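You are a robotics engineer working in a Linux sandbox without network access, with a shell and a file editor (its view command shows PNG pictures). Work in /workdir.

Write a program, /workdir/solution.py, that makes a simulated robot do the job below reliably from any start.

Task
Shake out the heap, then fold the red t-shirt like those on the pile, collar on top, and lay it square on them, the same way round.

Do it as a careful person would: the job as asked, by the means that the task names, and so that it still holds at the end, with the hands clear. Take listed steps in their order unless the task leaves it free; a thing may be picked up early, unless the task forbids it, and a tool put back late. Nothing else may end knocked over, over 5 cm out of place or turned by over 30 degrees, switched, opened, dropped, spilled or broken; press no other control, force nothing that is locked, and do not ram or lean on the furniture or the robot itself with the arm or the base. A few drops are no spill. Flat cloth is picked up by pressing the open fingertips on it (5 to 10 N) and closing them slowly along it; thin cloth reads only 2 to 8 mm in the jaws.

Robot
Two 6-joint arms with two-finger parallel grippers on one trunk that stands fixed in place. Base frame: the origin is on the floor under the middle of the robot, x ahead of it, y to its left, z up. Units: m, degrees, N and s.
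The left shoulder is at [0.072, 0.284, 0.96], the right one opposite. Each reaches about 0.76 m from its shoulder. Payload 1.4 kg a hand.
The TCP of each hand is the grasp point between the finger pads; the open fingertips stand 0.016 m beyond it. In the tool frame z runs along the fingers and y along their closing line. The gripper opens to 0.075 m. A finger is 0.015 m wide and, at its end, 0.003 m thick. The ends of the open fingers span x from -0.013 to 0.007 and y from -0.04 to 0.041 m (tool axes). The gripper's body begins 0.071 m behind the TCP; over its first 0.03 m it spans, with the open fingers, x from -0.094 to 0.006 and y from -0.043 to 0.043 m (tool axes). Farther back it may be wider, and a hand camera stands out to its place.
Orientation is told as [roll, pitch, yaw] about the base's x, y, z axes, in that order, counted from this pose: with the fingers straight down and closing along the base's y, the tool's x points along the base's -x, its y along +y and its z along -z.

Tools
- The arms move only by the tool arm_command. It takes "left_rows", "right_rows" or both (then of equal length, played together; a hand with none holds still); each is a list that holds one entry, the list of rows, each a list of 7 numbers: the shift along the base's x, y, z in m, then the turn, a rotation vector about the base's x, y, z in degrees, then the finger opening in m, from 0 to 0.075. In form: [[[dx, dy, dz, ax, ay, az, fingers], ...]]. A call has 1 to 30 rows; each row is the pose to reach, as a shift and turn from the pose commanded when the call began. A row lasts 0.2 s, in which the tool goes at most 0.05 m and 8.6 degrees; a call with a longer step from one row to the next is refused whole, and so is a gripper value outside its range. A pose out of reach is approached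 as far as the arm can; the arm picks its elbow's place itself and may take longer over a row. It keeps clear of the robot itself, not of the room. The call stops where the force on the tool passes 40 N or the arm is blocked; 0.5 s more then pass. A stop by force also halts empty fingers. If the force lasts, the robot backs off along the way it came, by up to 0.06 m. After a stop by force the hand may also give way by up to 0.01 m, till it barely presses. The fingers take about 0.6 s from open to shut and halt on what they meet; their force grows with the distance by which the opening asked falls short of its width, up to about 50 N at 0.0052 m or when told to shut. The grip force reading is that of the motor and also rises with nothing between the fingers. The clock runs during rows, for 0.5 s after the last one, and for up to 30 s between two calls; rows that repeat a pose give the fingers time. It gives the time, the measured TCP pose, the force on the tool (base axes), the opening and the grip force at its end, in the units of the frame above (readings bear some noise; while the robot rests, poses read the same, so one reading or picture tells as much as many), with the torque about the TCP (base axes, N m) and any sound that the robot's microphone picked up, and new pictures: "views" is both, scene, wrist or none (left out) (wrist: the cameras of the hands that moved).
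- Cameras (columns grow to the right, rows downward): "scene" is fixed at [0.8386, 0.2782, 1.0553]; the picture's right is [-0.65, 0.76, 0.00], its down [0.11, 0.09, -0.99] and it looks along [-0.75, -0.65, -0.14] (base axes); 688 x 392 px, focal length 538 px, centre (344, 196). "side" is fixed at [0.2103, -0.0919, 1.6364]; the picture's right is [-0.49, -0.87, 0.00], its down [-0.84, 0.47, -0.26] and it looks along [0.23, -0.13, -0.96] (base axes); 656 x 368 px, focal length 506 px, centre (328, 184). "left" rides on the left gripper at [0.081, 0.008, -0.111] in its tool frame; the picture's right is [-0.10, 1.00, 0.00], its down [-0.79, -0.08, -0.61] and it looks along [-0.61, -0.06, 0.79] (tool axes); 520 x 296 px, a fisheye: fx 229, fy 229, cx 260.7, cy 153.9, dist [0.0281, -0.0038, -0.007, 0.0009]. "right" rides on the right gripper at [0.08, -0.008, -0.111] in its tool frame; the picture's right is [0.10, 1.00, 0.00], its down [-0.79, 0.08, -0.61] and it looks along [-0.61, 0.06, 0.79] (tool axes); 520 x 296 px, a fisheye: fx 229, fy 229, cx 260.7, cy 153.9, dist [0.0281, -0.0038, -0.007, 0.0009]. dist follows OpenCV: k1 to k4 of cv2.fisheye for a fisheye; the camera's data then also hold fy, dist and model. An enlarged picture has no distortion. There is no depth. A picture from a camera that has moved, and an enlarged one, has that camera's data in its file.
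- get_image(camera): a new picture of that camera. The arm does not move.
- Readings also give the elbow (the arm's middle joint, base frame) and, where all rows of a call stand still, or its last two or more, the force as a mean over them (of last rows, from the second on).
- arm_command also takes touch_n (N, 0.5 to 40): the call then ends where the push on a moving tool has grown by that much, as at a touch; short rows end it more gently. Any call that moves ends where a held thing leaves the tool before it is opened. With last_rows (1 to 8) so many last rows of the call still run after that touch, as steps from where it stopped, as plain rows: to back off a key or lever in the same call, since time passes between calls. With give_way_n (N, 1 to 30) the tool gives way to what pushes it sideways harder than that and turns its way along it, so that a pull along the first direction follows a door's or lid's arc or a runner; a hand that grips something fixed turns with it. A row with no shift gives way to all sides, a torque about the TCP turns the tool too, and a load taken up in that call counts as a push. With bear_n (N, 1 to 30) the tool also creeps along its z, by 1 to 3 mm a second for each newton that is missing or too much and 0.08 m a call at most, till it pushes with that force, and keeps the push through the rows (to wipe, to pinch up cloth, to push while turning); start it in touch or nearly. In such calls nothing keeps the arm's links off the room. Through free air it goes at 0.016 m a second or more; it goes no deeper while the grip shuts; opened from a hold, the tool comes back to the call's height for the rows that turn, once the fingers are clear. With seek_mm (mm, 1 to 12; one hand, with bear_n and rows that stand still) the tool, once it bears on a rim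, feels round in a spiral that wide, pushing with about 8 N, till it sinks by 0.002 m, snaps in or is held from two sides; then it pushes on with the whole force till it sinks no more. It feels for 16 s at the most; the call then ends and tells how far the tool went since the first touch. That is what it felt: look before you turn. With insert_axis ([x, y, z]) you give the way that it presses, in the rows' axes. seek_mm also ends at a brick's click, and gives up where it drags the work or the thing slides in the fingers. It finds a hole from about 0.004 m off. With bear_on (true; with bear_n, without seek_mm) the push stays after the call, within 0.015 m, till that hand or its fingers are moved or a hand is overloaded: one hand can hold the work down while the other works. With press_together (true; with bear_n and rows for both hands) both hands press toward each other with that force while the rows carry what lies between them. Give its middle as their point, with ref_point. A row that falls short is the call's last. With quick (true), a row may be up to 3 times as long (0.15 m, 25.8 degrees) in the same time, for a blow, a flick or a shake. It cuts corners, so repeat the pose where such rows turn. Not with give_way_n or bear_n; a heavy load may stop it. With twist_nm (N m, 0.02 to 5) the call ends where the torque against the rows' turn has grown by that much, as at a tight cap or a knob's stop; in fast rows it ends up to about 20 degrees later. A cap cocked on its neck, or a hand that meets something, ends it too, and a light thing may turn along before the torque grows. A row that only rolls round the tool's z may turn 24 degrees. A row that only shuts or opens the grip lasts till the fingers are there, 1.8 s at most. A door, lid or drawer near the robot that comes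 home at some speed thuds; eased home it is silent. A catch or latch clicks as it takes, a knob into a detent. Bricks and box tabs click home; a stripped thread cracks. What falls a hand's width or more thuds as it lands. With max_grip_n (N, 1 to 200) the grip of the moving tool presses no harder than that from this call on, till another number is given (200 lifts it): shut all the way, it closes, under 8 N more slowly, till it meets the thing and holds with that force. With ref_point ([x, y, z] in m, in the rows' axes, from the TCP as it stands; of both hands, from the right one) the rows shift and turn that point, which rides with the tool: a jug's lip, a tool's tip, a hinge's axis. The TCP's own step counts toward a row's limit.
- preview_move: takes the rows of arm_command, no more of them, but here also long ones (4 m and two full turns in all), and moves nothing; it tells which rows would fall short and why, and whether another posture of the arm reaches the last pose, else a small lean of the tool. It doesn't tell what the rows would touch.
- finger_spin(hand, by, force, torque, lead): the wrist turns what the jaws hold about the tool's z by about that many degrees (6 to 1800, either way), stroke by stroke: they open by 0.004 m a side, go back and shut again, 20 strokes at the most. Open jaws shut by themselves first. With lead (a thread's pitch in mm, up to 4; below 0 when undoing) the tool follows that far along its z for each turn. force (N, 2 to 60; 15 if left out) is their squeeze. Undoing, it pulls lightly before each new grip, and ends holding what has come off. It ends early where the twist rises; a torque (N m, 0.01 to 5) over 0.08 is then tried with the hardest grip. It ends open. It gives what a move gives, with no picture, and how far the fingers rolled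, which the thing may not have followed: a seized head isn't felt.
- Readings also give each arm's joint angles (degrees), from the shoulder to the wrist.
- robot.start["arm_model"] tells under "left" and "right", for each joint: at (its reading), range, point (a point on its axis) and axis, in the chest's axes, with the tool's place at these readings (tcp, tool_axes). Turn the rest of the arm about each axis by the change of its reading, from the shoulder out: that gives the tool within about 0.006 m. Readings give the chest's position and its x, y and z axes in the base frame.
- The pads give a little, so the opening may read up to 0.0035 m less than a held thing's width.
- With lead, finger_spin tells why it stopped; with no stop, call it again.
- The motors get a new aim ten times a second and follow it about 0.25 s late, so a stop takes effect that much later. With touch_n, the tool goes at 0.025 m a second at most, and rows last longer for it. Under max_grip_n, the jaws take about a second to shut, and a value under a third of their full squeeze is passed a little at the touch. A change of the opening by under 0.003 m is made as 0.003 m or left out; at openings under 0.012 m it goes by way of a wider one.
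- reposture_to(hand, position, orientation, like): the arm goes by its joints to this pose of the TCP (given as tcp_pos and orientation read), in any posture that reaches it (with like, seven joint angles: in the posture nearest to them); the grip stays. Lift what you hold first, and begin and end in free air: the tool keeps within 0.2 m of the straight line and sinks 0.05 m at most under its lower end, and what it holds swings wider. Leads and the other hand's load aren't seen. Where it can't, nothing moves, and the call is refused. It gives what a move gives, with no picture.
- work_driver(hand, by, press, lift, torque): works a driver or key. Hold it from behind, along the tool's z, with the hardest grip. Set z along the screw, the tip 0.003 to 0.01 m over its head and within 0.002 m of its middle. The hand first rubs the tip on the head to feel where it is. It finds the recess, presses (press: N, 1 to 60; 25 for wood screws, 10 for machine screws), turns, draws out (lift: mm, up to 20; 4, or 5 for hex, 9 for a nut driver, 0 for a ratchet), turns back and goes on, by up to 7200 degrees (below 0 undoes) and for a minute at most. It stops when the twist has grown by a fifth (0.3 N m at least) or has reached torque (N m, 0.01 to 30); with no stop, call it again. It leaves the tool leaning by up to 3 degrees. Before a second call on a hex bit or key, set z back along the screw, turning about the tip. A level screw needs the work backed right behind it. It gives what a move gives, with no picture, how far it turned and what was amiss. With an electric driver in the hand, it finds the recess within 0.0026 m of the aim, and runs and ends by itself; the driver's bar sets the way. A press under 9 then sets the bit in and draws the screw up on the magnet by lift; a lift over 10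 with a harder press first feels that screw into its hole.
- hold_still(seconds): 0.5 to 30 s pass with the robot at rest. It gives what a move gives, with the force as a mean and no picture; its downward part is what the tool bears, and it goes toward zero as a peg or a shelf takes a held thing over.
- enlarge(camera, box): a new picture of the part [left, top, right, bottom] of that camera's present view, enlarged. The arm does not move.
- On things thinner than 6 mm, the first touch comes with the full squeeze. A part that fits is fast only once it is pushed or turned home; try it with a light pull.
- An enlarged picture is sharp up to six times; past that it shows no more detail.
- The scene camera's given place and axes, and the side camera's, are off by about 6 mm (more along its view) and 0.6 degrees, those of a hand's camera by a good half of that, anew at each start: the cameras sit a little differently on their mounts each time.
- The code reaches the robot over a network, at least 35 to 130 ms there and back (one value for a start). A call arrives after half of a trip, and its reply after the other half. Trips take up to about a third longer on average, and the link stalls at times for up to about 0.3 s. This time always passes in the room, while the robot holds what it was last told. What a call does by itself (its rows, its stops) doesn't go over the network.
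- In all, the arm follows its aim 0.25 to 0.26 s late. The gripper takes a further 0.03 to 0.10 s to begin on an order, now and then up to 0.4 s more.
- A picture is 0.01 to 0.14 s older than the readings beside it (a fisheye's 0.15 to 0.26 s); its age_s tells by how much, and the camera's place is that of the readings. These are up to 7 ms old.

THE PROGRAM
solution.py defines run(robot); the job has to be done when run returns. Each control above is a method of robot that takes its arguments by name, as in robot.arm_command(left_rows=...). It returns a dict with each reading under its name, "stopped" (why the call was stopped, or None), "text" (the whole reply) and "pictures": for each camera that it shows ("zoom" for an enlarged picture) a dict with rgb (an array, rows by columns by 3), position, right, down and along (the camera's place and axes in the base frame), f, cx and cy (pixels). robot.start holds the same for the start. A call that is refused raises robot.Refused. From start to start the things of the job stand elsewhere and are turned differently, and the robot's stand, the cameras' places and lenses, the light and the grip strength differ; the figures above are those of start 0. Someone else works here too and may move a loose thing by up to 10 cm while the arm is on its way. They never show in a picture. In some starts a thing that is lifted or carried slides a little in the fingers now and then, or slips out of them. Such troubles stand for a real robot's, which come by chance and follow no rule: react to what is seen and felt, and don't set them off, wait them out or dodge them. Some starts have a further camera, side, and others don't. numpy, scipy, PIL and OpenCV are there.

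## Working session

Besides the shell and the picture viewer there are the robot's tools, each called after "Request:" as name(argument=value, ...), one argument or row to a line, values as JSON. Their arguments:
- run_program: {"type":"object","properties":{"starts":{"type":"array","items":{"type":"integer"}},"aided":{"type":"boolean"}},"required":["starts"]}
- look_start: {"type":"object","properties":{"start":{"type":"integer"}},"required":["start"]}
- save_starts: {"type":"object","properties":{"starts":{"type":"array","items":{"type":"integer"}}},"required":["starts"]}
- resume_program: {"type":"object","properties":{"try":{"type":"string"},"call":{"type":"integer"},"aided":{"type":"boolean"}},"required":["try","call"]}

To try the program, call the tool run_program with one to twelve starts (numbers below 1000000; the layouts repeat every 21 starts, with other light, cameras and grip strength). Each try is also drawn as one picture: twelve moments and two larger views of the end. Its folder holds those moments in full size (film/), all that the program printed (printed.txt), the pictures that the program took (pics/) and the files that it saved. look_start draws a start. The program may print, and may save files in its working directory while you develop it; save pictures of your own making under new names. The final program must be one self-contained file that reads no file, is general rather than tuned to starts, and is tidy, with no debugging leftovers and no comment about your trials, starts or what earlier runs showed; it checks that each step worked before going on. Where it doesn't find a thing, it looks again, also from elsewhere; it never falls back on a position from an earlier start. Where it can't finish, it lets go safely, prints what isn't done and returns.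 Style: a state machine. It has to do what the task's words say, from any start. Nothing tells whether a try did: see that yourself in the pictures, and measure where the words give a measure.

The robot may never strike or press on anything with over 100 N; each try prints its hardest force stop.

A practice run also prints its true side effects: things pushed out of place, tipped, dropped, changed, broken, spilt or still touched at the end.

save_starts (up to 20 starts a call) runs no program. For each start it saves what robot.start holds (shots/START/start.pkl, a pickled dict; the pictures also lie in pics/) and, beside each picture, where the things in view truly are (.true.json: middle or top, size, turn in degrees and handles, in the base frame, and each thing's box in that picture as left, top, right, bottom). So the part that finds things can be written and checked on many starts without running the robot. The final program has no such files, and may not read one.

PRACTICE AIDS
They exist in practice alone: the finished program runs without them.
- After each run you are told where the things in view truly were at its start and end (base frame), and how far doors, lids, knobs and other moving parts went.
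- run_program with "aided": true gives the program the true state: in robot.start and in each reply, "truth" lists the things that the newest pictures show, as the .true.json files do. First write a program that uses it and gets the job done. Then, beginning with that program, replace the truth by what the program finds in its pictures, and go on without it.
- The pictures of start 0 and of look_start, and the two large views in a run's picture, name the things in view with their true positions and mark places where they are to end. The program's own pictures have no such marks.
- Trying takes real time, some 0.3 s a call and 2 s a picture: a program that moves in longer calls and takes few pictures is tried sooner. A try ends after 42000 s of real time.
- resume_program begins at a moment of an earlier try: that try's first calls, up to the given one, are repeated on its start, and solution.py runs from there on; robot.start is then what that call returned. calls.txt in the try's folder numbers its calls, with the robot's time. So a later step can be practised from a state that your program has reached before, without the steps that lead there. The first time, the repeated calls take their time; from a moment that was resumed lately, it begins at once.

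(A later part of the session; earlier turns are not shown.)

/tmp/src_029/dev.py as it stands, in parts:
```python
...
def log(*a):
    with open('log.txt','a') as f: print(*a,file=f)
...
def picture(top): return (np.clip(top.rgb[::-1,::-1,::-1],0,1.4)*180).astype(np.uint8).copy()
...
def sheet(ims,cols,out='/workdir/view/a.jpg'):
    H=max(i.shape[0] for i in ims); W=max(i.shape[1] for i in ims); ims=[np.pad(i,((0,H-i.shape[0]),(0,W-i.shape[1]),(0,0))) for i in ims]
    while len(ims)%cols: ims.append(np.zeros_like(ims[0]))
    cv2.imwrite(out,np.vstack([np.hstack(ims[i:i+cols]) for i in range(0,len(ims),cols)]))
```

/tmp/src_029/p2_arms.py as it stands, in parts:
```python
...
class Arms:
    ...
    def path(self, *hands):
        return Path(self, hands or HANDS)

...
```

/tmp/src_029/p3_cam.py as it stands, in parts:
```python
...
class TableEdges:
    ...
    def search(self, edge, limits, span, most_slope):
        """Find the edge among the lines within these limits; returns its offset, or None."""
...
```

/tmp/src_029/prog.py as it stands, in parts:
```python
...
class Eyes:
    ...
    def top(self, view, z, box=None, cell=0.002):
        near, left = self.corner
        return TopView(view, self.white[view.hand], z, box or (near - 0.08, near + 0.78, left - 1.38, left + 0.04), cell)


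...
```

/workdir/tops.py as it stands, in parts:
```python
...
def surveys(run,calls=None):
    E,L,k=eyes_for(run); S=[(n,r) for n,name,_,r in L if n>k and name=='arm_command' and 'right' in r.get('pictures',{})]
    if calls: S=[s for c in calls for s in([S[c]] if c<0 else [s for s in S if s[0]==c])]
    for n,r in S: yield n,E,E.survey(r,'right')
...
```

```bash
cd /workdir; cat src/p8_job.py; cat src/harness.py src/dev.py
```

```text
# ----------------------------------------------------------------- the job

MIDDLE, RIGHT, FAR_RIGHT = np.array([(0.48, 0.), (0.5, -0.33), (0.52, -0.72)])
WORK_AREA = Box(0.55, 0., 0, [0.35, 0.24])
CLEAR_NECKLINE = 7.5
MOST_VISITS = {'inspect_shirt': 14, 'fetch_pile': 12, 'return_pile': 14}


class Job:
    """A state machine: each state looks, checks what was done before, takes one step and returns the next state."""

    def __init__(self, robot):
        self.arms, self.eyes = Arms(robot), Eyes(robot)
        self.visits = Counter()
        self.tray = self.tray_home = self.pile = self.pile_home = None
        self.shirt_at, self.shirt, self.parcel = RIGHT, None, None
        self.laid, self.hem_shakes, self.sleeve_shakes, self.necklines = None, 0, 0, []
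        self.pile_away, self.stacked, self.given_up = False, False, False
        self.not_done = []

    def run(self):
        state = self.find_table
        while state:
            self.visits[state.__name__] += 1
            if self.visits[state.__name__] > MOST_VISITS.get(state.__name__, 6):
                state = self.give_up(state)
                continue
            try:
                state = state()
            except Trouble as trouble:
                print(f'{state.__name__}: {trouble}')
                self.free_hands()
        print('Not done: ' + '; '.join(self.not_done) if self.not_done else 'The shirt lies folded on the pile.')

    def give_up(self, state):
        """Note what is left undone and go on to what can still be put back."""
        if state == self.finish:
            return None
        if state == self.return_tray:
            self.not_done.append('the tray is not back in its place')
            return self.finish
        if state == self.return_pile:
            self.not_done.append('the pile is not back in its place')
        else:
            self.not_done.append(f'the shirt is not folded on the pile ({state.__name__} failed)')
        self.given_up = True
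        if self.pile_away and state != self.return_pile:
            return self.return_pile
        return self.return_tray if self.tray_home else self.finish

    def free_hands(self):
        """Put down whatever the hands still hold, and raise them."""
        arms = self.arms
        for _ in range(3):
            try:
                path = arms.path()
                carrying = [h for h in HANDS if arms.holds(h) and arms.aim[h][0][2] > TABLE_Z + 0.2]
                if len(carrying) == 1:
                    idle = other(carrying[0])
                    path.fingers(0.04, [idle]).to({idle: ASIDE[idle]}, by_joints=True)
                for x, z, lean in ((0.55, 1.15, 75), (0.56, 0.9, 45), (self.hem_x + 0.1, 0.78, 10)) if carrying else ():
                    y, half_span = 0.05 * self.pile_away, 0.125 * (len(carrying) - 1)
                    path.to({h: leaning(h, [x, y + SIDE[h] * half_span, z], 0, lean) for h in carrying})
                low = [h for h in HANDS if path.at[h][0][2] < TABLE_Z + 0.2]
                draw_back(let_go(path), low).by(0.04 * UP, low).run(max_grip_n=200)
                return arms.get_in_step()
            except Trouble as trouble:
                print(f'freeing the hands: {trouble}')

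    # ---- looking

    @property
    def hem_x(self):
        """How far from the robot to lay the hem."""
        return np.clip(self.eyes.corner[0] + 0.025, 0.27, 0.41)

    def look(self, point):
        goals = {'right': viewpoint(point)}
        if np.linalg.norm(self.arms.aim['left'][0] - ASIDE['left'][0]) > 0.02:
            goals['left'] = ASIDE['left']
        path = self.arms.path(*goals).to(goals, by_joints=True, opening=0.).wait(2)
        return self.eyes.survey(path.run(views='wrist'), 'right')

    def find(self, name, finder, point):
        """Look for a thing where it should be, then all along the table; returns it and the view."""
        for place in (point, point + [0, 0.12], point - [0, 0.12], MIDDLE, RIGHT, FAR_RIGHT):
            view = self.look(place)
            thing = finder(self.eyes, view)
            if thing:
                return thing, view
        raise Trouble(f'the {name} is not to be seen')

    def find_shirt(self):
        cloth = self.find('shirt', find_cloth, self.shirt_at)[0]
        if cloth.top.in_sight(cloth.outline).mean() < 0.95 and np.linalg.norm(cloth.middle - self.shirt_at) > 0.04:
            cloth = self.find('shirt', find_cloth, cloth.middle)[0]
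        self.shirt_at = cloth.middle
        return cloth

    # ---- making room

    def find_table(self):
        arms, eyes = self.arms, self.eyes
        if not eyes.calibrate(arms.reply):
            swing = 12 * self.visits['find_table']
            goals = {'left': forward('left', [swing - 30, 2, 44, 81, 60, 112]), 'right': viewpoint(MIDDLE - [0, swing / 500])}
            if not eyes.calibrate(arms.path().to(goals, by_joints=True, opening=0.).wait(2).run(views='wrist')):
                raise Trouble("the table's corner is not to be seen")
        near, left = eyes.corner
        goals = {'left': leaning('left', [near + 0.07, left - 0.08, 0.83], 0, -16), 'right': viewpoint(MIDDLE)}
        eyes.calibrate(arms.path().to(goals, by_joints=True, opening=0.).wait(2).run(views='wrist'))
        return self.park_tray

    def park_tray(self):
        """Slide the tray out of the only place that both hands reach."""
        self.tray = self.find('tray', find_tray, self.tray.origin if self.tray else MIDDLE)[0].lengthwise(45)
        if WORK_AREA.gap(self.tray.place, self.tray.half) > 0:
            return self.inspect_shirt
        self.tray_home = self.tray_home or self.tray
        self.tray = slide_tray(self.arms, self.tray, Frame(min(self.eyes.corner[0] + 0.54, 0.79), -0.39, 0))
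        return self.park_tray

    # ---- spreading the shirt out

    def inspect_shirt(self):
        """Judge how the shirt lies, and take the step that brings it nearer to lying flat on its face.

        Hanging by its hem lets the shoulders fall out, and hanging by its sleeves lets the hem fall out.
        """
        cloth = self.find_shirt()
        if self.laid == 'crossed':
            return self.shake_by_ends(cloth, [[cloth.tip(*end) for end in zip((100, 55), self.crossed_sleeves)]])
        corners, likeness = cloth.hem()
        if self.laid == 'upright' and likeness > 0.6:
            left, right = corners
            self.shirt, half = cloth.body(Frame(*(left + right) / 2, heading(left - right) - 90), HALF_WIDTH)
            flaw = cloth.flaw(self.shirt, half)
            if not flaw and self.face_up(cloth):
                return self.cross_sleeves(cloth)
            if not flaw and self.shirt.origin[0] > self.hem_x + 0.05:
                self.take_hem(cloth, corners).draw_to(self.hem_x)
                self.laid = 'upright'
                return self.inspect_shirt
            if not flaw and abs(self.shirt.angle) < 9 and abs(self.shirt.origin[1]) < 0.04:
                return self.fold_left
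            if self.hem_shakes < 2:
                return self.shake_by_hem(cloth, corners)
        if self.laid and self.sleeve_shakes < 3:
            self.sleeve_shakes += 1
            return self.shake_by_ends(cloth, [cloth.sleeve_tips() if self.laid == 'upright' else cloth.sleeve_tips_askew()])
        self.sleeve_shakes, pairs = 0, cloth.far_ends()
        return self.shake_by_ends(cloth, pairs[:max(3, len(pairs) // 15)])

    def face_up(self, cloth):
        """Whether the front of the collar shows; after two turns, the face that shows it better counts as the front."""
        self.necklines.append(neckline(self.eyes, cloth.view, cloth.neck(self.shirt), CLOTH_Z))
        return self.necklines[-1] > (CLEAR_NECKLINE if len(self.necklines) < 3 else max(CLEAR_NECKLINE, np.mean(self.necklines)))

    def grips(self, cloth, tips, inset, yaws, free):
        points = [np.maximum(cloth.inside(tip, inset), [self.eyes.corner[0] + 0.012, -np.inf]) for tip in tips]
        return {h: fingertips_at(h, at_height(point, PINCH_Z), yaw, free) for h, point, yaw in zip(HANDS, points, yaws)}

    def take(self, cloth, poses, opening):
        path = self.arms.path().fingers(opening)
        path.to({h: (p + [0, SIDE[h] * 0.04, 0.12], R) for h, (p, R) in poses.items()}, by_joints=True)
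        pinch(path, shifted(poses, aim(path, cloth, poses, opening)), opening, lift=0.03)
        self.shirt_at, self.laid = MIDDLE, None
        return Spread(self.arms)

    def take_hem(self, cloth, corners):
        return self.take(cloth, self.grips(cloth, corners, 0.014, (0, 0), 25), 0.04)

    def shake_by_ends(self, cloth, pairs):
        """Take the shirt by the first of these pairs of tips that the hands reach, and shake it out."""
        inset, opening = (0.014, 0.035) if self.laid else (0.008, 0.03)
        for tips in pairs:
            try:
                poses = self.grips(cloth, tips, inset, [heading(tip - BASE[h][:2]) for h, tip in zip(HANDS, tips)], 30)
            except Trouble:
                continue
            held = self.take(cloth, poses, opening)
            held.lift()
            held.stretch(0.28)
            held.shake()
            held.stretch(0.28)
            held.lay_away(self.hem_x)
            self.hem_shakes, self.laid = 0, 'askew' if held.half_span > 0.255 else 'upright'
            return self.inspect_shirt
        return self.draw_to_middle(cloth)

    def draw_to_middle(self, cloth):
        """Only one hand reaches the shirt: it lays it where both do."""
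        hand = 'left' if self.shirt_at[1] > 0 else 'right'
        tip = cloth.tip(heading(np.array([self.hem_x, 0]) - self.shirt_at))
        point = at_height(cloth.inside(tip, 0.012), PINCH_Z)
        path = self.arms.path().to({other(hand): ASIDE[other(hand)]}, by_joints=True)
        pinch(path, {hand: fingertips_at(hand, point, heading(point - BASE[hand]), 60)}, lift=0.03)
        path.to({hand: leaning(hand, [self.hem_x + 0.12, -SIDE[hand] * 0.06, 0.79], SIDE[hand] * -40)}, step=0.035)
        draw_back(let_go(path, [hand]), [hand]).run()
        self.shirt_at, self.laid = MIDDLE, None
        return self.inspect_shirt

    def shake_by_hem(self, cloth, corners):
        held = self.take_hem(cloth, corners)
        self.hem_shakes += 1
        held.lift()
        held.stretch(HALF_WIDTH - 0.01)
        if self.hem_shakes > 1:
            held.shake()
        held.fling(self.hem_x)
        self.laid = 'upright'
        return self.inspect_shirt

    @property
    def crossed_sleeves(self):
        return np.array([(self.hem_x + 0.05, 0.12), (np.clip(self.hem_x + 0.25, 0.58, 0.64), -0.02)])

    def cross_sleeves(self, cloth):
        """Lay the sleeves down crossed: when each hand then takes the other one, the shirt turns over."""
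        points = {h: self.shirt.world(cloth.sleeve_hold(self.shirt, SIDE[h]) * [1, SIDE[h]]) for h in HANDS}
        poses = {h: nearest_to(h, at_height(point, PINCH_Z), self.shirt.angle, 15) for h, point in points.items()}
        self.take(cloth, poses, 0.035).lay_crossed(*self.crossed_sleeves)
        self.laid = 'crossed'
        return self.inspect_shirt

    # ---- folding

    def start_over(self, flaw):
        print(f'starting over: {flaw}')
        self.laid, self.stacked = None, False
        return self.return_pile if self.pile_away else self.inspect_shirt

    def fold_left(self):
        return self.fold('left', self.fold_right)

    def fold_right(self):
        return self.fold('right', self.fold_in_half)

    def fold(self, hand, then):
        cloth, side = self.find_shirt(), SIDE[hand]
        shirt = self.shirt = cloth.follow(self.shirt, side)
        flaw = cloth.flaw_of_side(shirt, side) or hand == 'right' and cloth.flaw_of_fold(shirt, 1)
        if flaw:
            return self.start_over(flaw)
        fold_side(self.arms, cloth, shirt, hand)
        return then

    def fold_in_half(self):
        cloth = self.find_shirt()
        strip, half = cloth.body(self.shirt, FOLD_LINE)
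        strip = Frame(*strip.origin, heading(cloth.neck(self.shirt).origin - strip.origin))
        flaw = cloth.flaw_of_fold(strip, 1) or cloth.flaw_of_fold(strip, -1)
        if flaw:
            return self.start_over(flaw)
        fold_hem_to_collar(self.arms, cloth, strip, max(half, 0.08))
        self.shirt_at = np.array([0.55, strip.origin[1]])
        return self.turn_round

    def find_parcel(self, angle):
        """The folded shirt, headed for its collar, which lies roughly this way; None if it has come undone."""
        parcel = find_parcel(self.eyes, self.find_shirt().view, TABLE_Z)
        parcel = parcel and parcel.turned_to(angle)
        return parcel if parcel and (abs(2 * parcel.half - [PARCEL_LENGTH, 2 * FOLD_LINE]) < 0.03).all() else None

    def turn_round(self):
        """Turn the folded shirt so that, flipped onto the pile, it has its collar where the pile's are."""
        parcel = self.find_parcel(0)
        if not parcel:
            return self.start_over('the folded shirt is not square')
        swing_round(self.arms, parcel, max(0.29, self.eyes.corner[0] - 0.02))
        self.shirt_at = MIDDLE
        return self.check_turn

    def check_turn(self):
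        self.parcel = self.find_parcel(180)
        if not self.parcel or abs(wrap(self.parcel.angle - 180)) > 25:
            return self.start_over('the folded shirt did not turn as a whole')
        return self.fetch_pile

    # ---- stacking

    def slide_pile(self, goal, tolerance, holds_for, move, obstacles):
        """Slide the pile one arc further; returns False once it is at the goal, or can't come nearer."""
        def allowed(places):
            free = [box.gap(places, self.pile.half) > 0.02 for box in obstacles if box]
            return np.all(free + [places[:, 0] > self.eyes.corner[0] + 0.05], axis=0)

        plan = plan_slide(self.pile, goal, np.array(tolerance), holds_for, allowed)
        if plan:
            self.pile_away = True
            move(self.arms, plan[0], self.pile.place, plan[1])
            self.pile = Box(*plan[1], self.pile.half)
        return bool(plan)

    def fetch_pile(self):
        pile, view = self.find('pile', find_pile, self.pile.origin if self.pile else FAR_RIGHT)
        if not self.pile_away:
            pile = pile.lengthwise(0)
            ends = [neckline(self.eyes, view, pile.moved([sign * pile.half[0], 0], 90 - 90 * sign), PILE_TOP) for sign in (1, -1)]
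            self.pile = self.pile_home = pile.turned_to(pile.angle + (180 if ends[1] > max(2 * ends[0], CLEAR_NECKLINE) else 0))
        self.pile = Box(*pile.lengthwise(self.pile.angle).place, self.pile_home.half)
        beside = self.parcel.corners()[:, 1].min() - self.pile.half[1] - 0.045
        goal = np.array([max(0.42, self.eyes.corner[0] + 0.08), min(beside, -0.22), 0])
        if self.slide_pile(goal, (0.02, 0.015, 6), tow_holds, tow, [self.tray, self.parcel]):
            return self.fetch_pile
        if np.linalg.norm(self.pile.origin - goal[:2]) > 0.06:
            raise Trouble('the pile cannot be brought within reach of both hands')
        return self.stack

    def stack(self):
        parcel = self.find_parcel(self.parcel.angle)
        if not parcel:
            return self.start_over('the folded shirt has come undone')
        lay_on_pile(self.arms, parcel, TABLE_Z, self.pile)
        return self.check_stack

    def check_stack(self):
        parcel = find_parcel(self.eyes, self.look(self.pile.origin), PILE_TOP)
        parcel = parcel and parcel.turned_to(self.pile.angle)
        if not parcel or (abs(parcel.half - self.pile.half) > 0.02).any():
            self.shirt_at = self.pile.origin
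            return self.start_over('the shirt came undone on the pile')
        if abs(self.pile.local(parcel.corners()) - self.pile.local(self.pile.corners())).max() > 0.03 and self.visits['check_stack'] < 3:
            lay_on_pile(self.arms, parcel, PILE_TOP, self.pile)
            return self.check_stack
        self.stacked = True
        return self.return_pile

    # ---- tidying up

    def return_pile(self):
        pile = self.find('pile', find_stack if self.stacked else find_pile, self.pile.origin)[0]
        self.pile = Box(*pile.turned_to(self.pile.angle).place, self.pile_home.half)
        if self.slide_pile(self.pile_home.place, (0.014, 0.014, 7), push_holds, push, [self.tray]):
            return self.return_pile
        if np.linalg.norm(self.pile.origin - self.pile_home.origin) > 0.045:
            raise Trouble('the pile cannot be pushed to its place')
        self.pile_away = False
        return self.return_tray if self.stacked or self.given_up else self.inspect_shirt

    def return_tray(self):
        home = self.tray_home
        if home:
            self.tray = self.find('tray', find_tray, self.tray.origin)[0].lengthwise(45)
        if not home or np.linalg.norm(self.tray.origin - home.origin) < 0.03 and abs(self.tray.angle - home.angle) < 14:
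            return self.finish
        self.tray = slide_tray(self.arms, self.tray, home)
        return self.return_tray

    def finish(self):
        self.arms.path().to(ASIDE, by_joints=True, opening=0.04).run()


def run(robot):
    Job(robot).run()
"""Dev harness: logs states, keeps replies, can begin at a given state."""
from dev import *
import prog
from prog import *
prog.print=log
class Stop(Exception): pass
def show(x):
    if isinstance(x,Box): return f'Box({x.place} {2*x.half})'
    if isinstance(x,Frame): return f'Frame({x.place})'
    if isinstance(x,(Arms,Eyes,View,Cloth,Path,dict)) or callable(x): return '.'
    if isinstance(x,float): return '%.3f'%x
    if isinstance(x,(tuple,list)): return '('+', '.join(map(show,x))+')'
    return str(x)
def spy(name):
    f=getattr(prog,name)
    def g(*a,**k):
        if name.startswith(('find','neckline','plan')):
            r=f(*a,**k); log('   ',name,*map(show,a),'->',show(r) if not isinstance(r,Cloth) else 'area %.3f len %.3f hem %.2f'%(r.area,np.ptp(r.outline[:,0]),r.hem()[1])); return r
        log('  >',name,*map(show,a)); return f(*a,**k)
    setattr(prog,name,g)
for n in 'find_tray find_pile find_stack find_parcel find_cloth neckline plan_slide slide_tray tow push swing_round lay_on_pile fold_side fold_hem_to_collar'.split(): spy(n)
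def spy_method(name):
    f=getattr(Job,name)
    def g(s,*a,**k): log('  >>',name,*map(show,a)); return f(s,*a,**k)
    setattr(Job,name,g)
for n in 'shake_by_ends shake_by_hem draw_to_middle cross_sleeves'.split(): spy_method(n)
_off=Cloth.offset
def offset(s,reply,hand,point):
    r=_off(s,reply,hand,point); log('    offset',hand,point,r); return r
Cloth.offset=offset
def spy_spread(name):
    f=getattr(Spread,name)
    def g(s,*a,**k):
        r=f(s,*a,**k); log('    held',name,*map(show,a),'half_span %.3f'%s.half_span,[round(v) for v in s.rolls.values()])
        if name in('stretch','shake') and s.arms.robot.peek: s.arms.robot.get_image(camera='scene')
        return r
    setattr(Spread,name,g)
for n in 'stretch shake lay_away fling draw_to lay_crossed'.split(): spy_spread(n)
_flaw=Cloth.flaw
def flaw(s,frame,half):
    r=_flaw(s,frame,half); log('    flaw',show(frame),'half %.3f'%half,'neck',frame.local(s.neck(frame).origin),'sleeves',[round(s.extent(frame,k,ARMPIT-.03,LENGTH),3) for k in(1,-1)],r); return r
Cloth.flaw=flaw
STATES='find_table park_tray inspect_shirt fold_left fold_right fold_in_half turn_round check_turn fetch_pile stack check_stack return_pile return_tray finish'.split()
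def go(robot,begin=None,stop=(),cls=Job,minutes=600,peek=False):
    t0=time.time()
    rec=Rec(robot); rec.peek=peek; job=rec.job=cls(rec)
    def wrap_state(name,f):
        def g():
            log('==',name,'call',rec.n,'t %.0f'%job.arms.reply['t'],'min %.0f'%((time.time()-t0)/60))
            if name in stop or time.time()-t0>60*minutes: raise Stop
            return f()
        g.__name__=name; return g
    for n in STATES: setattr(job,n,wrap_state(n,getattr(job,n)))
    if begin:
        def find_table(): return begin(job)
        job.find_table=find_table
    try: job.run()
    except Stop: pass
    except Exception:
        import traceback; log(traceback.format_exc()); print('CRASH')
    return job
def old_calibration(job,*specs):
    for run,n in specs: job.eyes.calibrate(load(run)[n][3])
import sys,time,pickle,re,os
sys.path.insert(0,'/workdir/src')
import numpy as np, cv2
np.set_printoptions(precision=3,suppress=True,linewidth=200)
def log(*a):
    with open('log.txt','a') as f: print(*a,file=f)
def start_no(): return int(re.search(r'start(\d+)',os.getcwd()).group(1))
class Rec:
    """Dev wrapper: logs and keeps every reply."""
    def __init__(s,robot):
        s._r=robot; s.start=robot.start; s.Refused=robot.Refused; s.n=0; s.T={}; s.job=None; s.dump('start',{},robot.start)
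    def dump(s,name,kw,r):
        for t in r.get('truth',[]): s.T[t['name']]=t
        with open('rec.pkl','ab') as f: pickle.dump((s.n,name,kw,r),f)
    def __getattr__(s,name):
        def call(**kw):
            t=time.time(); r=getattr(s._r,name)(**kw); s.n+=1; s.dump(name,kw,r)
            if name=='arm_command':
                extra=[l for l in r['text'].split('\n') if l and not l.startswith(('t:','left_','right_','chest','left joint','right joint'))]
                o=f"#{s.n} t{r['t']:.1f} {time.time()-t:.0f}s"
                for h in('left','right'):
                    if h+'_rows' in kw: o+=f" | {h[0]} {np.array(r[h+'_tcp_pos'])} F{np.array(r[h+'_force']).round().astype(int)} w{r[h+'_gripper_width']*1000:.1f} g{r[h+'_grip_force']:.0f}"
                log(o,r['stopped'] or '',*extra)
                for t in r.get('truth',[]):
                    if not kw.get('views'): break
                    if t['name'].startswith('red'): log('     truth red',t.get('centre'),t.get('own_corners'),t.get('neck'),t.get('lies_open'),t.get('top_z'))
                    else: log('     truth',t['name'][:13],t.get('centre'),t.get('yaw'),t.get('tilt'))
            return r
        return call
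def load(run):
    o=[]
    with open(f'/workdir/runs/{run}/rec.pkl','rb') as f:
        while True:
            try: o.append(pickle.load(f))
            except EOFError: return o
def picture(top): return (np.clip(top.rgb[::-1,::-1,::-1],0,1.4)*180).astype(np.uint8).copy()
def px(top,p): return (np.array(top.rgb.shape[1::-1])-1-((np.asarray(p)[...,:2]-top.origin)/top.cell)[...,::-1]).round().astype(np.int32)
def sheet(ims,cols,out='/workdir/view/a.jpg'):
    H=max(i.shape[0] for i in ims); W=max(i.shape[1] for i in ims); ims=[np.pad(i,((0,H-i.shape[0]),(0,W-i.shape[1]),(0,0))) for i in ims]
    while len(ims)%cols: ims.append(np.zeros_like(ims[0]))
    cv2.imwrite(out,np.vstack([np.hstack(ims[i:i+cols]) for i in range(0,len(ims),cols)]))
```

```bash
cd /workdir; ls runs/029_start66 runs/029_start66/film | head -50; cat tops.py seq.py show.py /tmp/a4.py; tail -25 runs/029_start66/log.txt | cut -c1-260
```

```text
runs/029_start66:
calls.txt
film
film.png
log.txt
pics
printed.txt
rec.pkl
solution.py

runs/029_start66/film:
00_0s.png
01_25s.png
02_47s.png
03_65s.png
04_83s.png
05_108s.png
06_137s.png
07_166s.png
08_205s.png
09_247s.png
10_308s.png
11_359s.png
"""tops.py RUN[:calls] ... [-w half] : top views of the surveys around the red cloth -> view/a.jpg"""
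import sys,os; sys.path.insert(0,'/workdir/src')
from dev import *
from prog import *
def eyes_for(run):
    E=Eyes(None); L=load(run)
    if L[0][3]['t']>1: E.calibrate(load('008_start13')[0][3]); E.calibrate(load('011_start13')[1][3]); return E,L,0
    E.calibrate(L[0][3]); k=0
    for n,_,kw,r in L[1:]:
        if not r.get('pictures'): continue
        ok=E.corner is not None; E.calibrate(r); k=n
        if ok: break
    return E,L,k
def surveys(run,calls=None):
    E,L,k=eyes_for(run); S=[(n,r) for n,name,_,r in L if n>k and name=='arm_command' and 'right' in r.get('pictures',{})]
    if calls: S=[s for c in calls for s in([S[c]] if c<0 else [s for s in S if s[0]==c])]
    for n,r in S: yield n,E,E.survey(r,'right')
if __name__=='__main__':
    a=sys.argv[1:]; o=dict(w=.3,c=6,z=CLOTH_Z,p=.0025)
    while a[0].startswith('-'): o[a[0][1]]=float(a[1]); a=a[2:]
    ims=[]
    for spec in a:
        run,*c=spec.split(':')
        for n,E,v in surveys(run,c and [int(x) for x in c[0].split(',')]):
            cl=find_cloth(E,v); x,y=(cl.points.min(0)+cl.points.max(0))/2 if cl else (.5,0); w=o['w']
            im=picture(E.top(v,o['z'],(x-w,x+w,y-w,y+w),o['p'])); cv2.putText(im,f"{run.replace('_start',':')} #{n} {x:.2f},{y:.2f}",(2,11),0,.38,(255,0,0),1); ims.append(im)
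    if os.path.exists('view/a.jpg'): os.remove('view/a.jpg')
    sheet(ims,int(o['c']))
"""seq.py RUN N,N.. [max per row] : one row of shirt top views per start -> view/a.jpg"""
import sys,os; sys.path.insert(0,'/workdir'); 
from tops import *
run=sys.argv[1]; K=int(sys.argv[3]) if len(sys.argv)>3 else 9; skip=int(sys.argv[4]) if len(sys.argv)>4 else 0; ims=[]
for s in sys.argv[2].split(','):
    R=f'{run}_start{s}'; txt=open(f'/workdir/runs/{R}/log.txt').read().split('\n'); calls={}; n=0
    for i,l in enumerate(txt):
        if l.startswith('#'): n=int(l[1:].split()[0])
        if 'find_cloth' in l: calls[n]=next((x.split()[1].replace('shake_by_','') for x in txt[i+1:i+9] if x.startswith(('  >','=='))),'')
    row=[]; last=None; L=load(R)
    for n,E,v in surveys(R,list(calls)):
        t=next((t for t in L[n][3].get('truth',[]) if t['name'].startswith('red')),None)
        if t and last is not None and abs(np.array(t['own_corners'])-last).max()<.01: continue
        last=t and np.array(t['own_corners']); y=0 if not t or abs(t['centre'][1])<.15 else t['centre'][1]
        top=E.top(v,CLOTH_Z,(.19,.87,y-.29,y+.29),.58/(1600//K)); im=picture(top)
        if t:
            for c,col in zip(t['own_corners']+[t['neck']],((0,255,0),(255,0,0),(0,160,0),(255,160,0),(0,255,255))): cv2.circle(im,tuple(px(top,c)),3,col,-1)
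        cv2.putText(im,f"{s} #{n} {t and t['lies_open']} {calls[n]}",(2,11),0,.4,(255,0,0),1); row.append(im)
    row=row[skip:skip+K]; ims+=row+[np.zeros_like(im)]*(K-len(row))
if os.path.exists('view/a.jpg'): os.remove('view/a.jpg')
sheet(ims,K)
"""show.py cols width run:call:cam ...   (call may be negative or * for all; cam may be *) -> view/a.jpg"""
import sys; sys.path.insert(0,'/workdir/src')
from base import *
cols,W=int(sys.argv[1]),int(sys.argv[2]); ims=[]; cache={}
for spec in sys.argv[3:]:
    run,call,cam=spec.split(':'); L=cache.setdefault(run,None) or load(run); cache[run]=L
    S=[(n,k,c) for n,_,_,r in L for k,c in r.get('pictures',{}).items() if cam=='*' or k in cam.split(',')]
    if call!='*':
        S=[s for x in call.split(',') for s in([S[int(x)]] if int(x)<0 else [s for s in S if s[0]==int(x)])]
    for n,k,c in S:
        im=c['rgb'][...,::-1].copy(); s=W/im.shape[1]
        im=cv2.resize(im,None,fx=s,fy=s,interpolation=cv2.INTER_AREA if s<1 else cv2.INTER_CUBIC)[:,:W]
        cv2.putText(im,f'{run} {n} {k}',(4,14),0,.45,(255,255,0),1); ims.append(im)
rows=[]
for i in range(0,len(ims),cols):
    r=ims[i:i+cols]; H=max(x.shape[0] for x in r); M=np.zeros((H,W*cols,3),np.uint8)
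    for j,x in enumerate(r): M[:x.shape[0],j*W:j*W+x.shape[1]]=x
    rows.append(M)
cv2.imwrite('/workdir/view/a.jpg',np.vstack(rows))
import sys,glob,re; sys.path.insert(0,'/workdir')
from tops import *
for d in sorted(glob.glob('runs/029_*')):
    R=d[5:]; E,L,k=eyes_for(R); print(R[-2:],k,E.corner,E.wrist_error['left'].round(1),E.wrist_error['right'].round(1),[[len(x) for x in e.rays] for e in E.seen],[(e.view.shift*1000).round().astype(int).tolist() for e in E.seen if e.view.hand=='left'])
ims=[]
for R,calls in(('029_start63',(1,8,32,52)),('029_start77',(1,22,33,36)),('029_start75',(1,29,60,62))):
    E,L,k=eyes_for(R)
    for n,name,kw,r in L:
        if n not in calls or not r.get('pictures') or name!='arm_command': continue
        t=next((t for t in r['truth'] if t['name'].startswith('red')),None)
        for h in r['pictures']:
            if h!=('right' if R[-2:]=='75' else 'left') and len(r['pictures'])>1: continue
            v=E.view(r,h); im=v.rgb[...,::-1].copy(); raw=View(r['pictures'][h],h,r); near,left=E.corner
            for c in (t['own_corners']+[t['neck']] if t else []): cv2.circle(im,tuple(v.project(c).astype(int)),3,(0,255,0),1); cv2.circle(im,tuple(raw.project(c).astype(int)),2,(255,0,0),1)
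            for a,b in(((near,left),(near,-.9)),((near,left),(near+.7,left))): cv2.polylines(im,[v.project(at_height(np.linspace(a,b,60),.74)).astype(np.int32)],False,(0,255,255))
            cv2.putText(im,f'{R[-2:]}#{n}{h[0]}',(2,12),0,.45,(255,0,0)); ims.append(im)
sheet(ims,3)
#90 t321.8 20s | r [ 0.395 -0.389  0.765] F[1 0 2] w75.1 g0 
#91 t322.8 14s | r [ 0.386 -0.421  0.759] F[ 2  2 -1] w75.1 g0 
#92 t325.2 64s | r [ 0.405 -0.579  0.766] F[-4  4  4] w75.1 g0 
#93 t327.6 62s | r [ 0.476 -0.73   0.774] F[-4  6  2] w75.1 g0 
#94 t329.1 19s | r [ 0.447 -0.689  0.87 ] F[-1  0 -2] w75.1 g0 
== return_pile call 94 t 329 min 84
#95 t333.5 12s | r [ 0.373 -0.54   1.344] F[ 1 -2  2] w0.0 g39 
     truth red [0.532, -0.82, 0.798] [[0.615, -0.734, 0.79], [0.63, -0.833, 0.791], [0.574, -0.837, 0.796], [0.536, -0.739, 0.791]] [0.634, -0.781, 0.787] 0.24 0.83
    find_stack . . -> Box([ 0.54  -0.813 23.308] [0.198 0.183])
    plan_slide Box([ 0.54  -0.813 23.308] [0.203 0.158]) [ 0.555 -0.801 27.699] [0.014 0.014 7.   ] . . -> None
== return_tray call 95 t 334 min 84
#96 t336.0 7s | r [ 0.452 -0.285  1.345] F[1 0 2] w0.0 g40 
     truth red [0.532, -0.82, 0.798] [[0.615, -0.734, 0.79], [0.63, -0.833, 0.791], [0.574, -0.837, 0.796], [0.536, -0.739, 0.791]] [0.634, -0.781, 0.787] 0.24 0.83
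    find_tray . . -> Box([ 0.778 -0.375  3.735] [0.25  0.194])
  > slide_tray . Box([ 0.778 -0.375  3.735] [0.25  0.194]) Box([  0.524  -0.007 107.841] [0.255 0.192])
#97 t344.7 22s | r [ 0.694 -0.285  0.788] F[-2  0  1] w4.3 g14 
#98 t349.1 19s | r [ 0.46  -0.11   0.791] F[-2 -1  1] w4.3 g14 
#99 t350.8 5s | r [ 0.456 -0.112  0.856] F[-1  0 -2] w40.5 g0 
== return_tray call 99 t 351 min 85
#100 t354.4 11s | r [ 0.362 -0.046  1.347] F[-1 -1 -3] w0.0 g39 
     truth red [0.532, -0.82, 0.798] [[0.615, -0.734, 0.79], [0.63, -0.833, 0.791], [0.574, -0.837, 0.796], [0.536, -0.739, 0.791]] [0.634, -0.781, 0.787] 0.24 0.83
    find_tray . . -> Box([ 0.532 -0.002 16.399] [0.192 0.255])
== finish call 100 t 354 min 85
#101 t359.4 13s | l [0.376 0.357 1.209] F[2 1 2] w41.0 g0 | r [ 0.375 -0.355  1.207] F[2 0 2] w40.2 g0 
The shirt lies folded on the pile.
```

```bash
cd /workdir; cat > /tmp/e1.py <<'E'
import sys; sys.path.insert(0,'/workdir')
from tops import *
ims=[]
run=sys.argv[1]
for s in sys.argv[2].split(','):
    R=f'{run}_start{s}'; txt=open(f'/workdir/runs/{R}/log.txt').read().split('\n'); calls={}; n=0; st=''
    for l in txt:
        if l.startswith('#'): n=int(l[1:].split()[0])
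        if l.startswith('=='): st=l.split()[1]
        if ('find_parcel' in l or 'find_stack' in l or 'find_pile' in l): calls[n]=(st,l)
    keys=list(calls)
    sel=[k for k in keys if calls[k][0]=='turn_round'][:1]+[k for k in keys if calls[k][0]=='check_turn'][:1]+[k for k in keys if calls[k][0]=='fetch_pile'][-1:]+[k for k in keys if calls[k][0]=='check_stack'][-1:]+[k for k in keys if calls[k][0]=='return_pile'][-1:]
    row=[]
    for n,E,v in surveys(R,sel):
        m=re.search(r'Box\(\[\s*(\S+)\s+(\S+)',calls[n][1].split('->')[1]); x,y=(float(m[1]),float(m[2])) if m else (.45,-.2)
        z=.755 if calls[n][0] in('turn_round','check_turn') else .78 if calls[n][0]=='fetch_pile' else .795
        im=picture(E.top(v,z,(x-.17,x+.17,y-.16,y+.16),.0012)); cv2.putText(im,f"{s} #{n} {calls[n][0]}",(2,11),0,.4,(255,0,0),1); row.append(im)
    ims+=row+[np.zeros_like(im)]*(5-len(row))
sheet(ims,5)
E
python3 /tmp/e1.py 029 66,67,71,73,79,76
```

```text
(no output)
```

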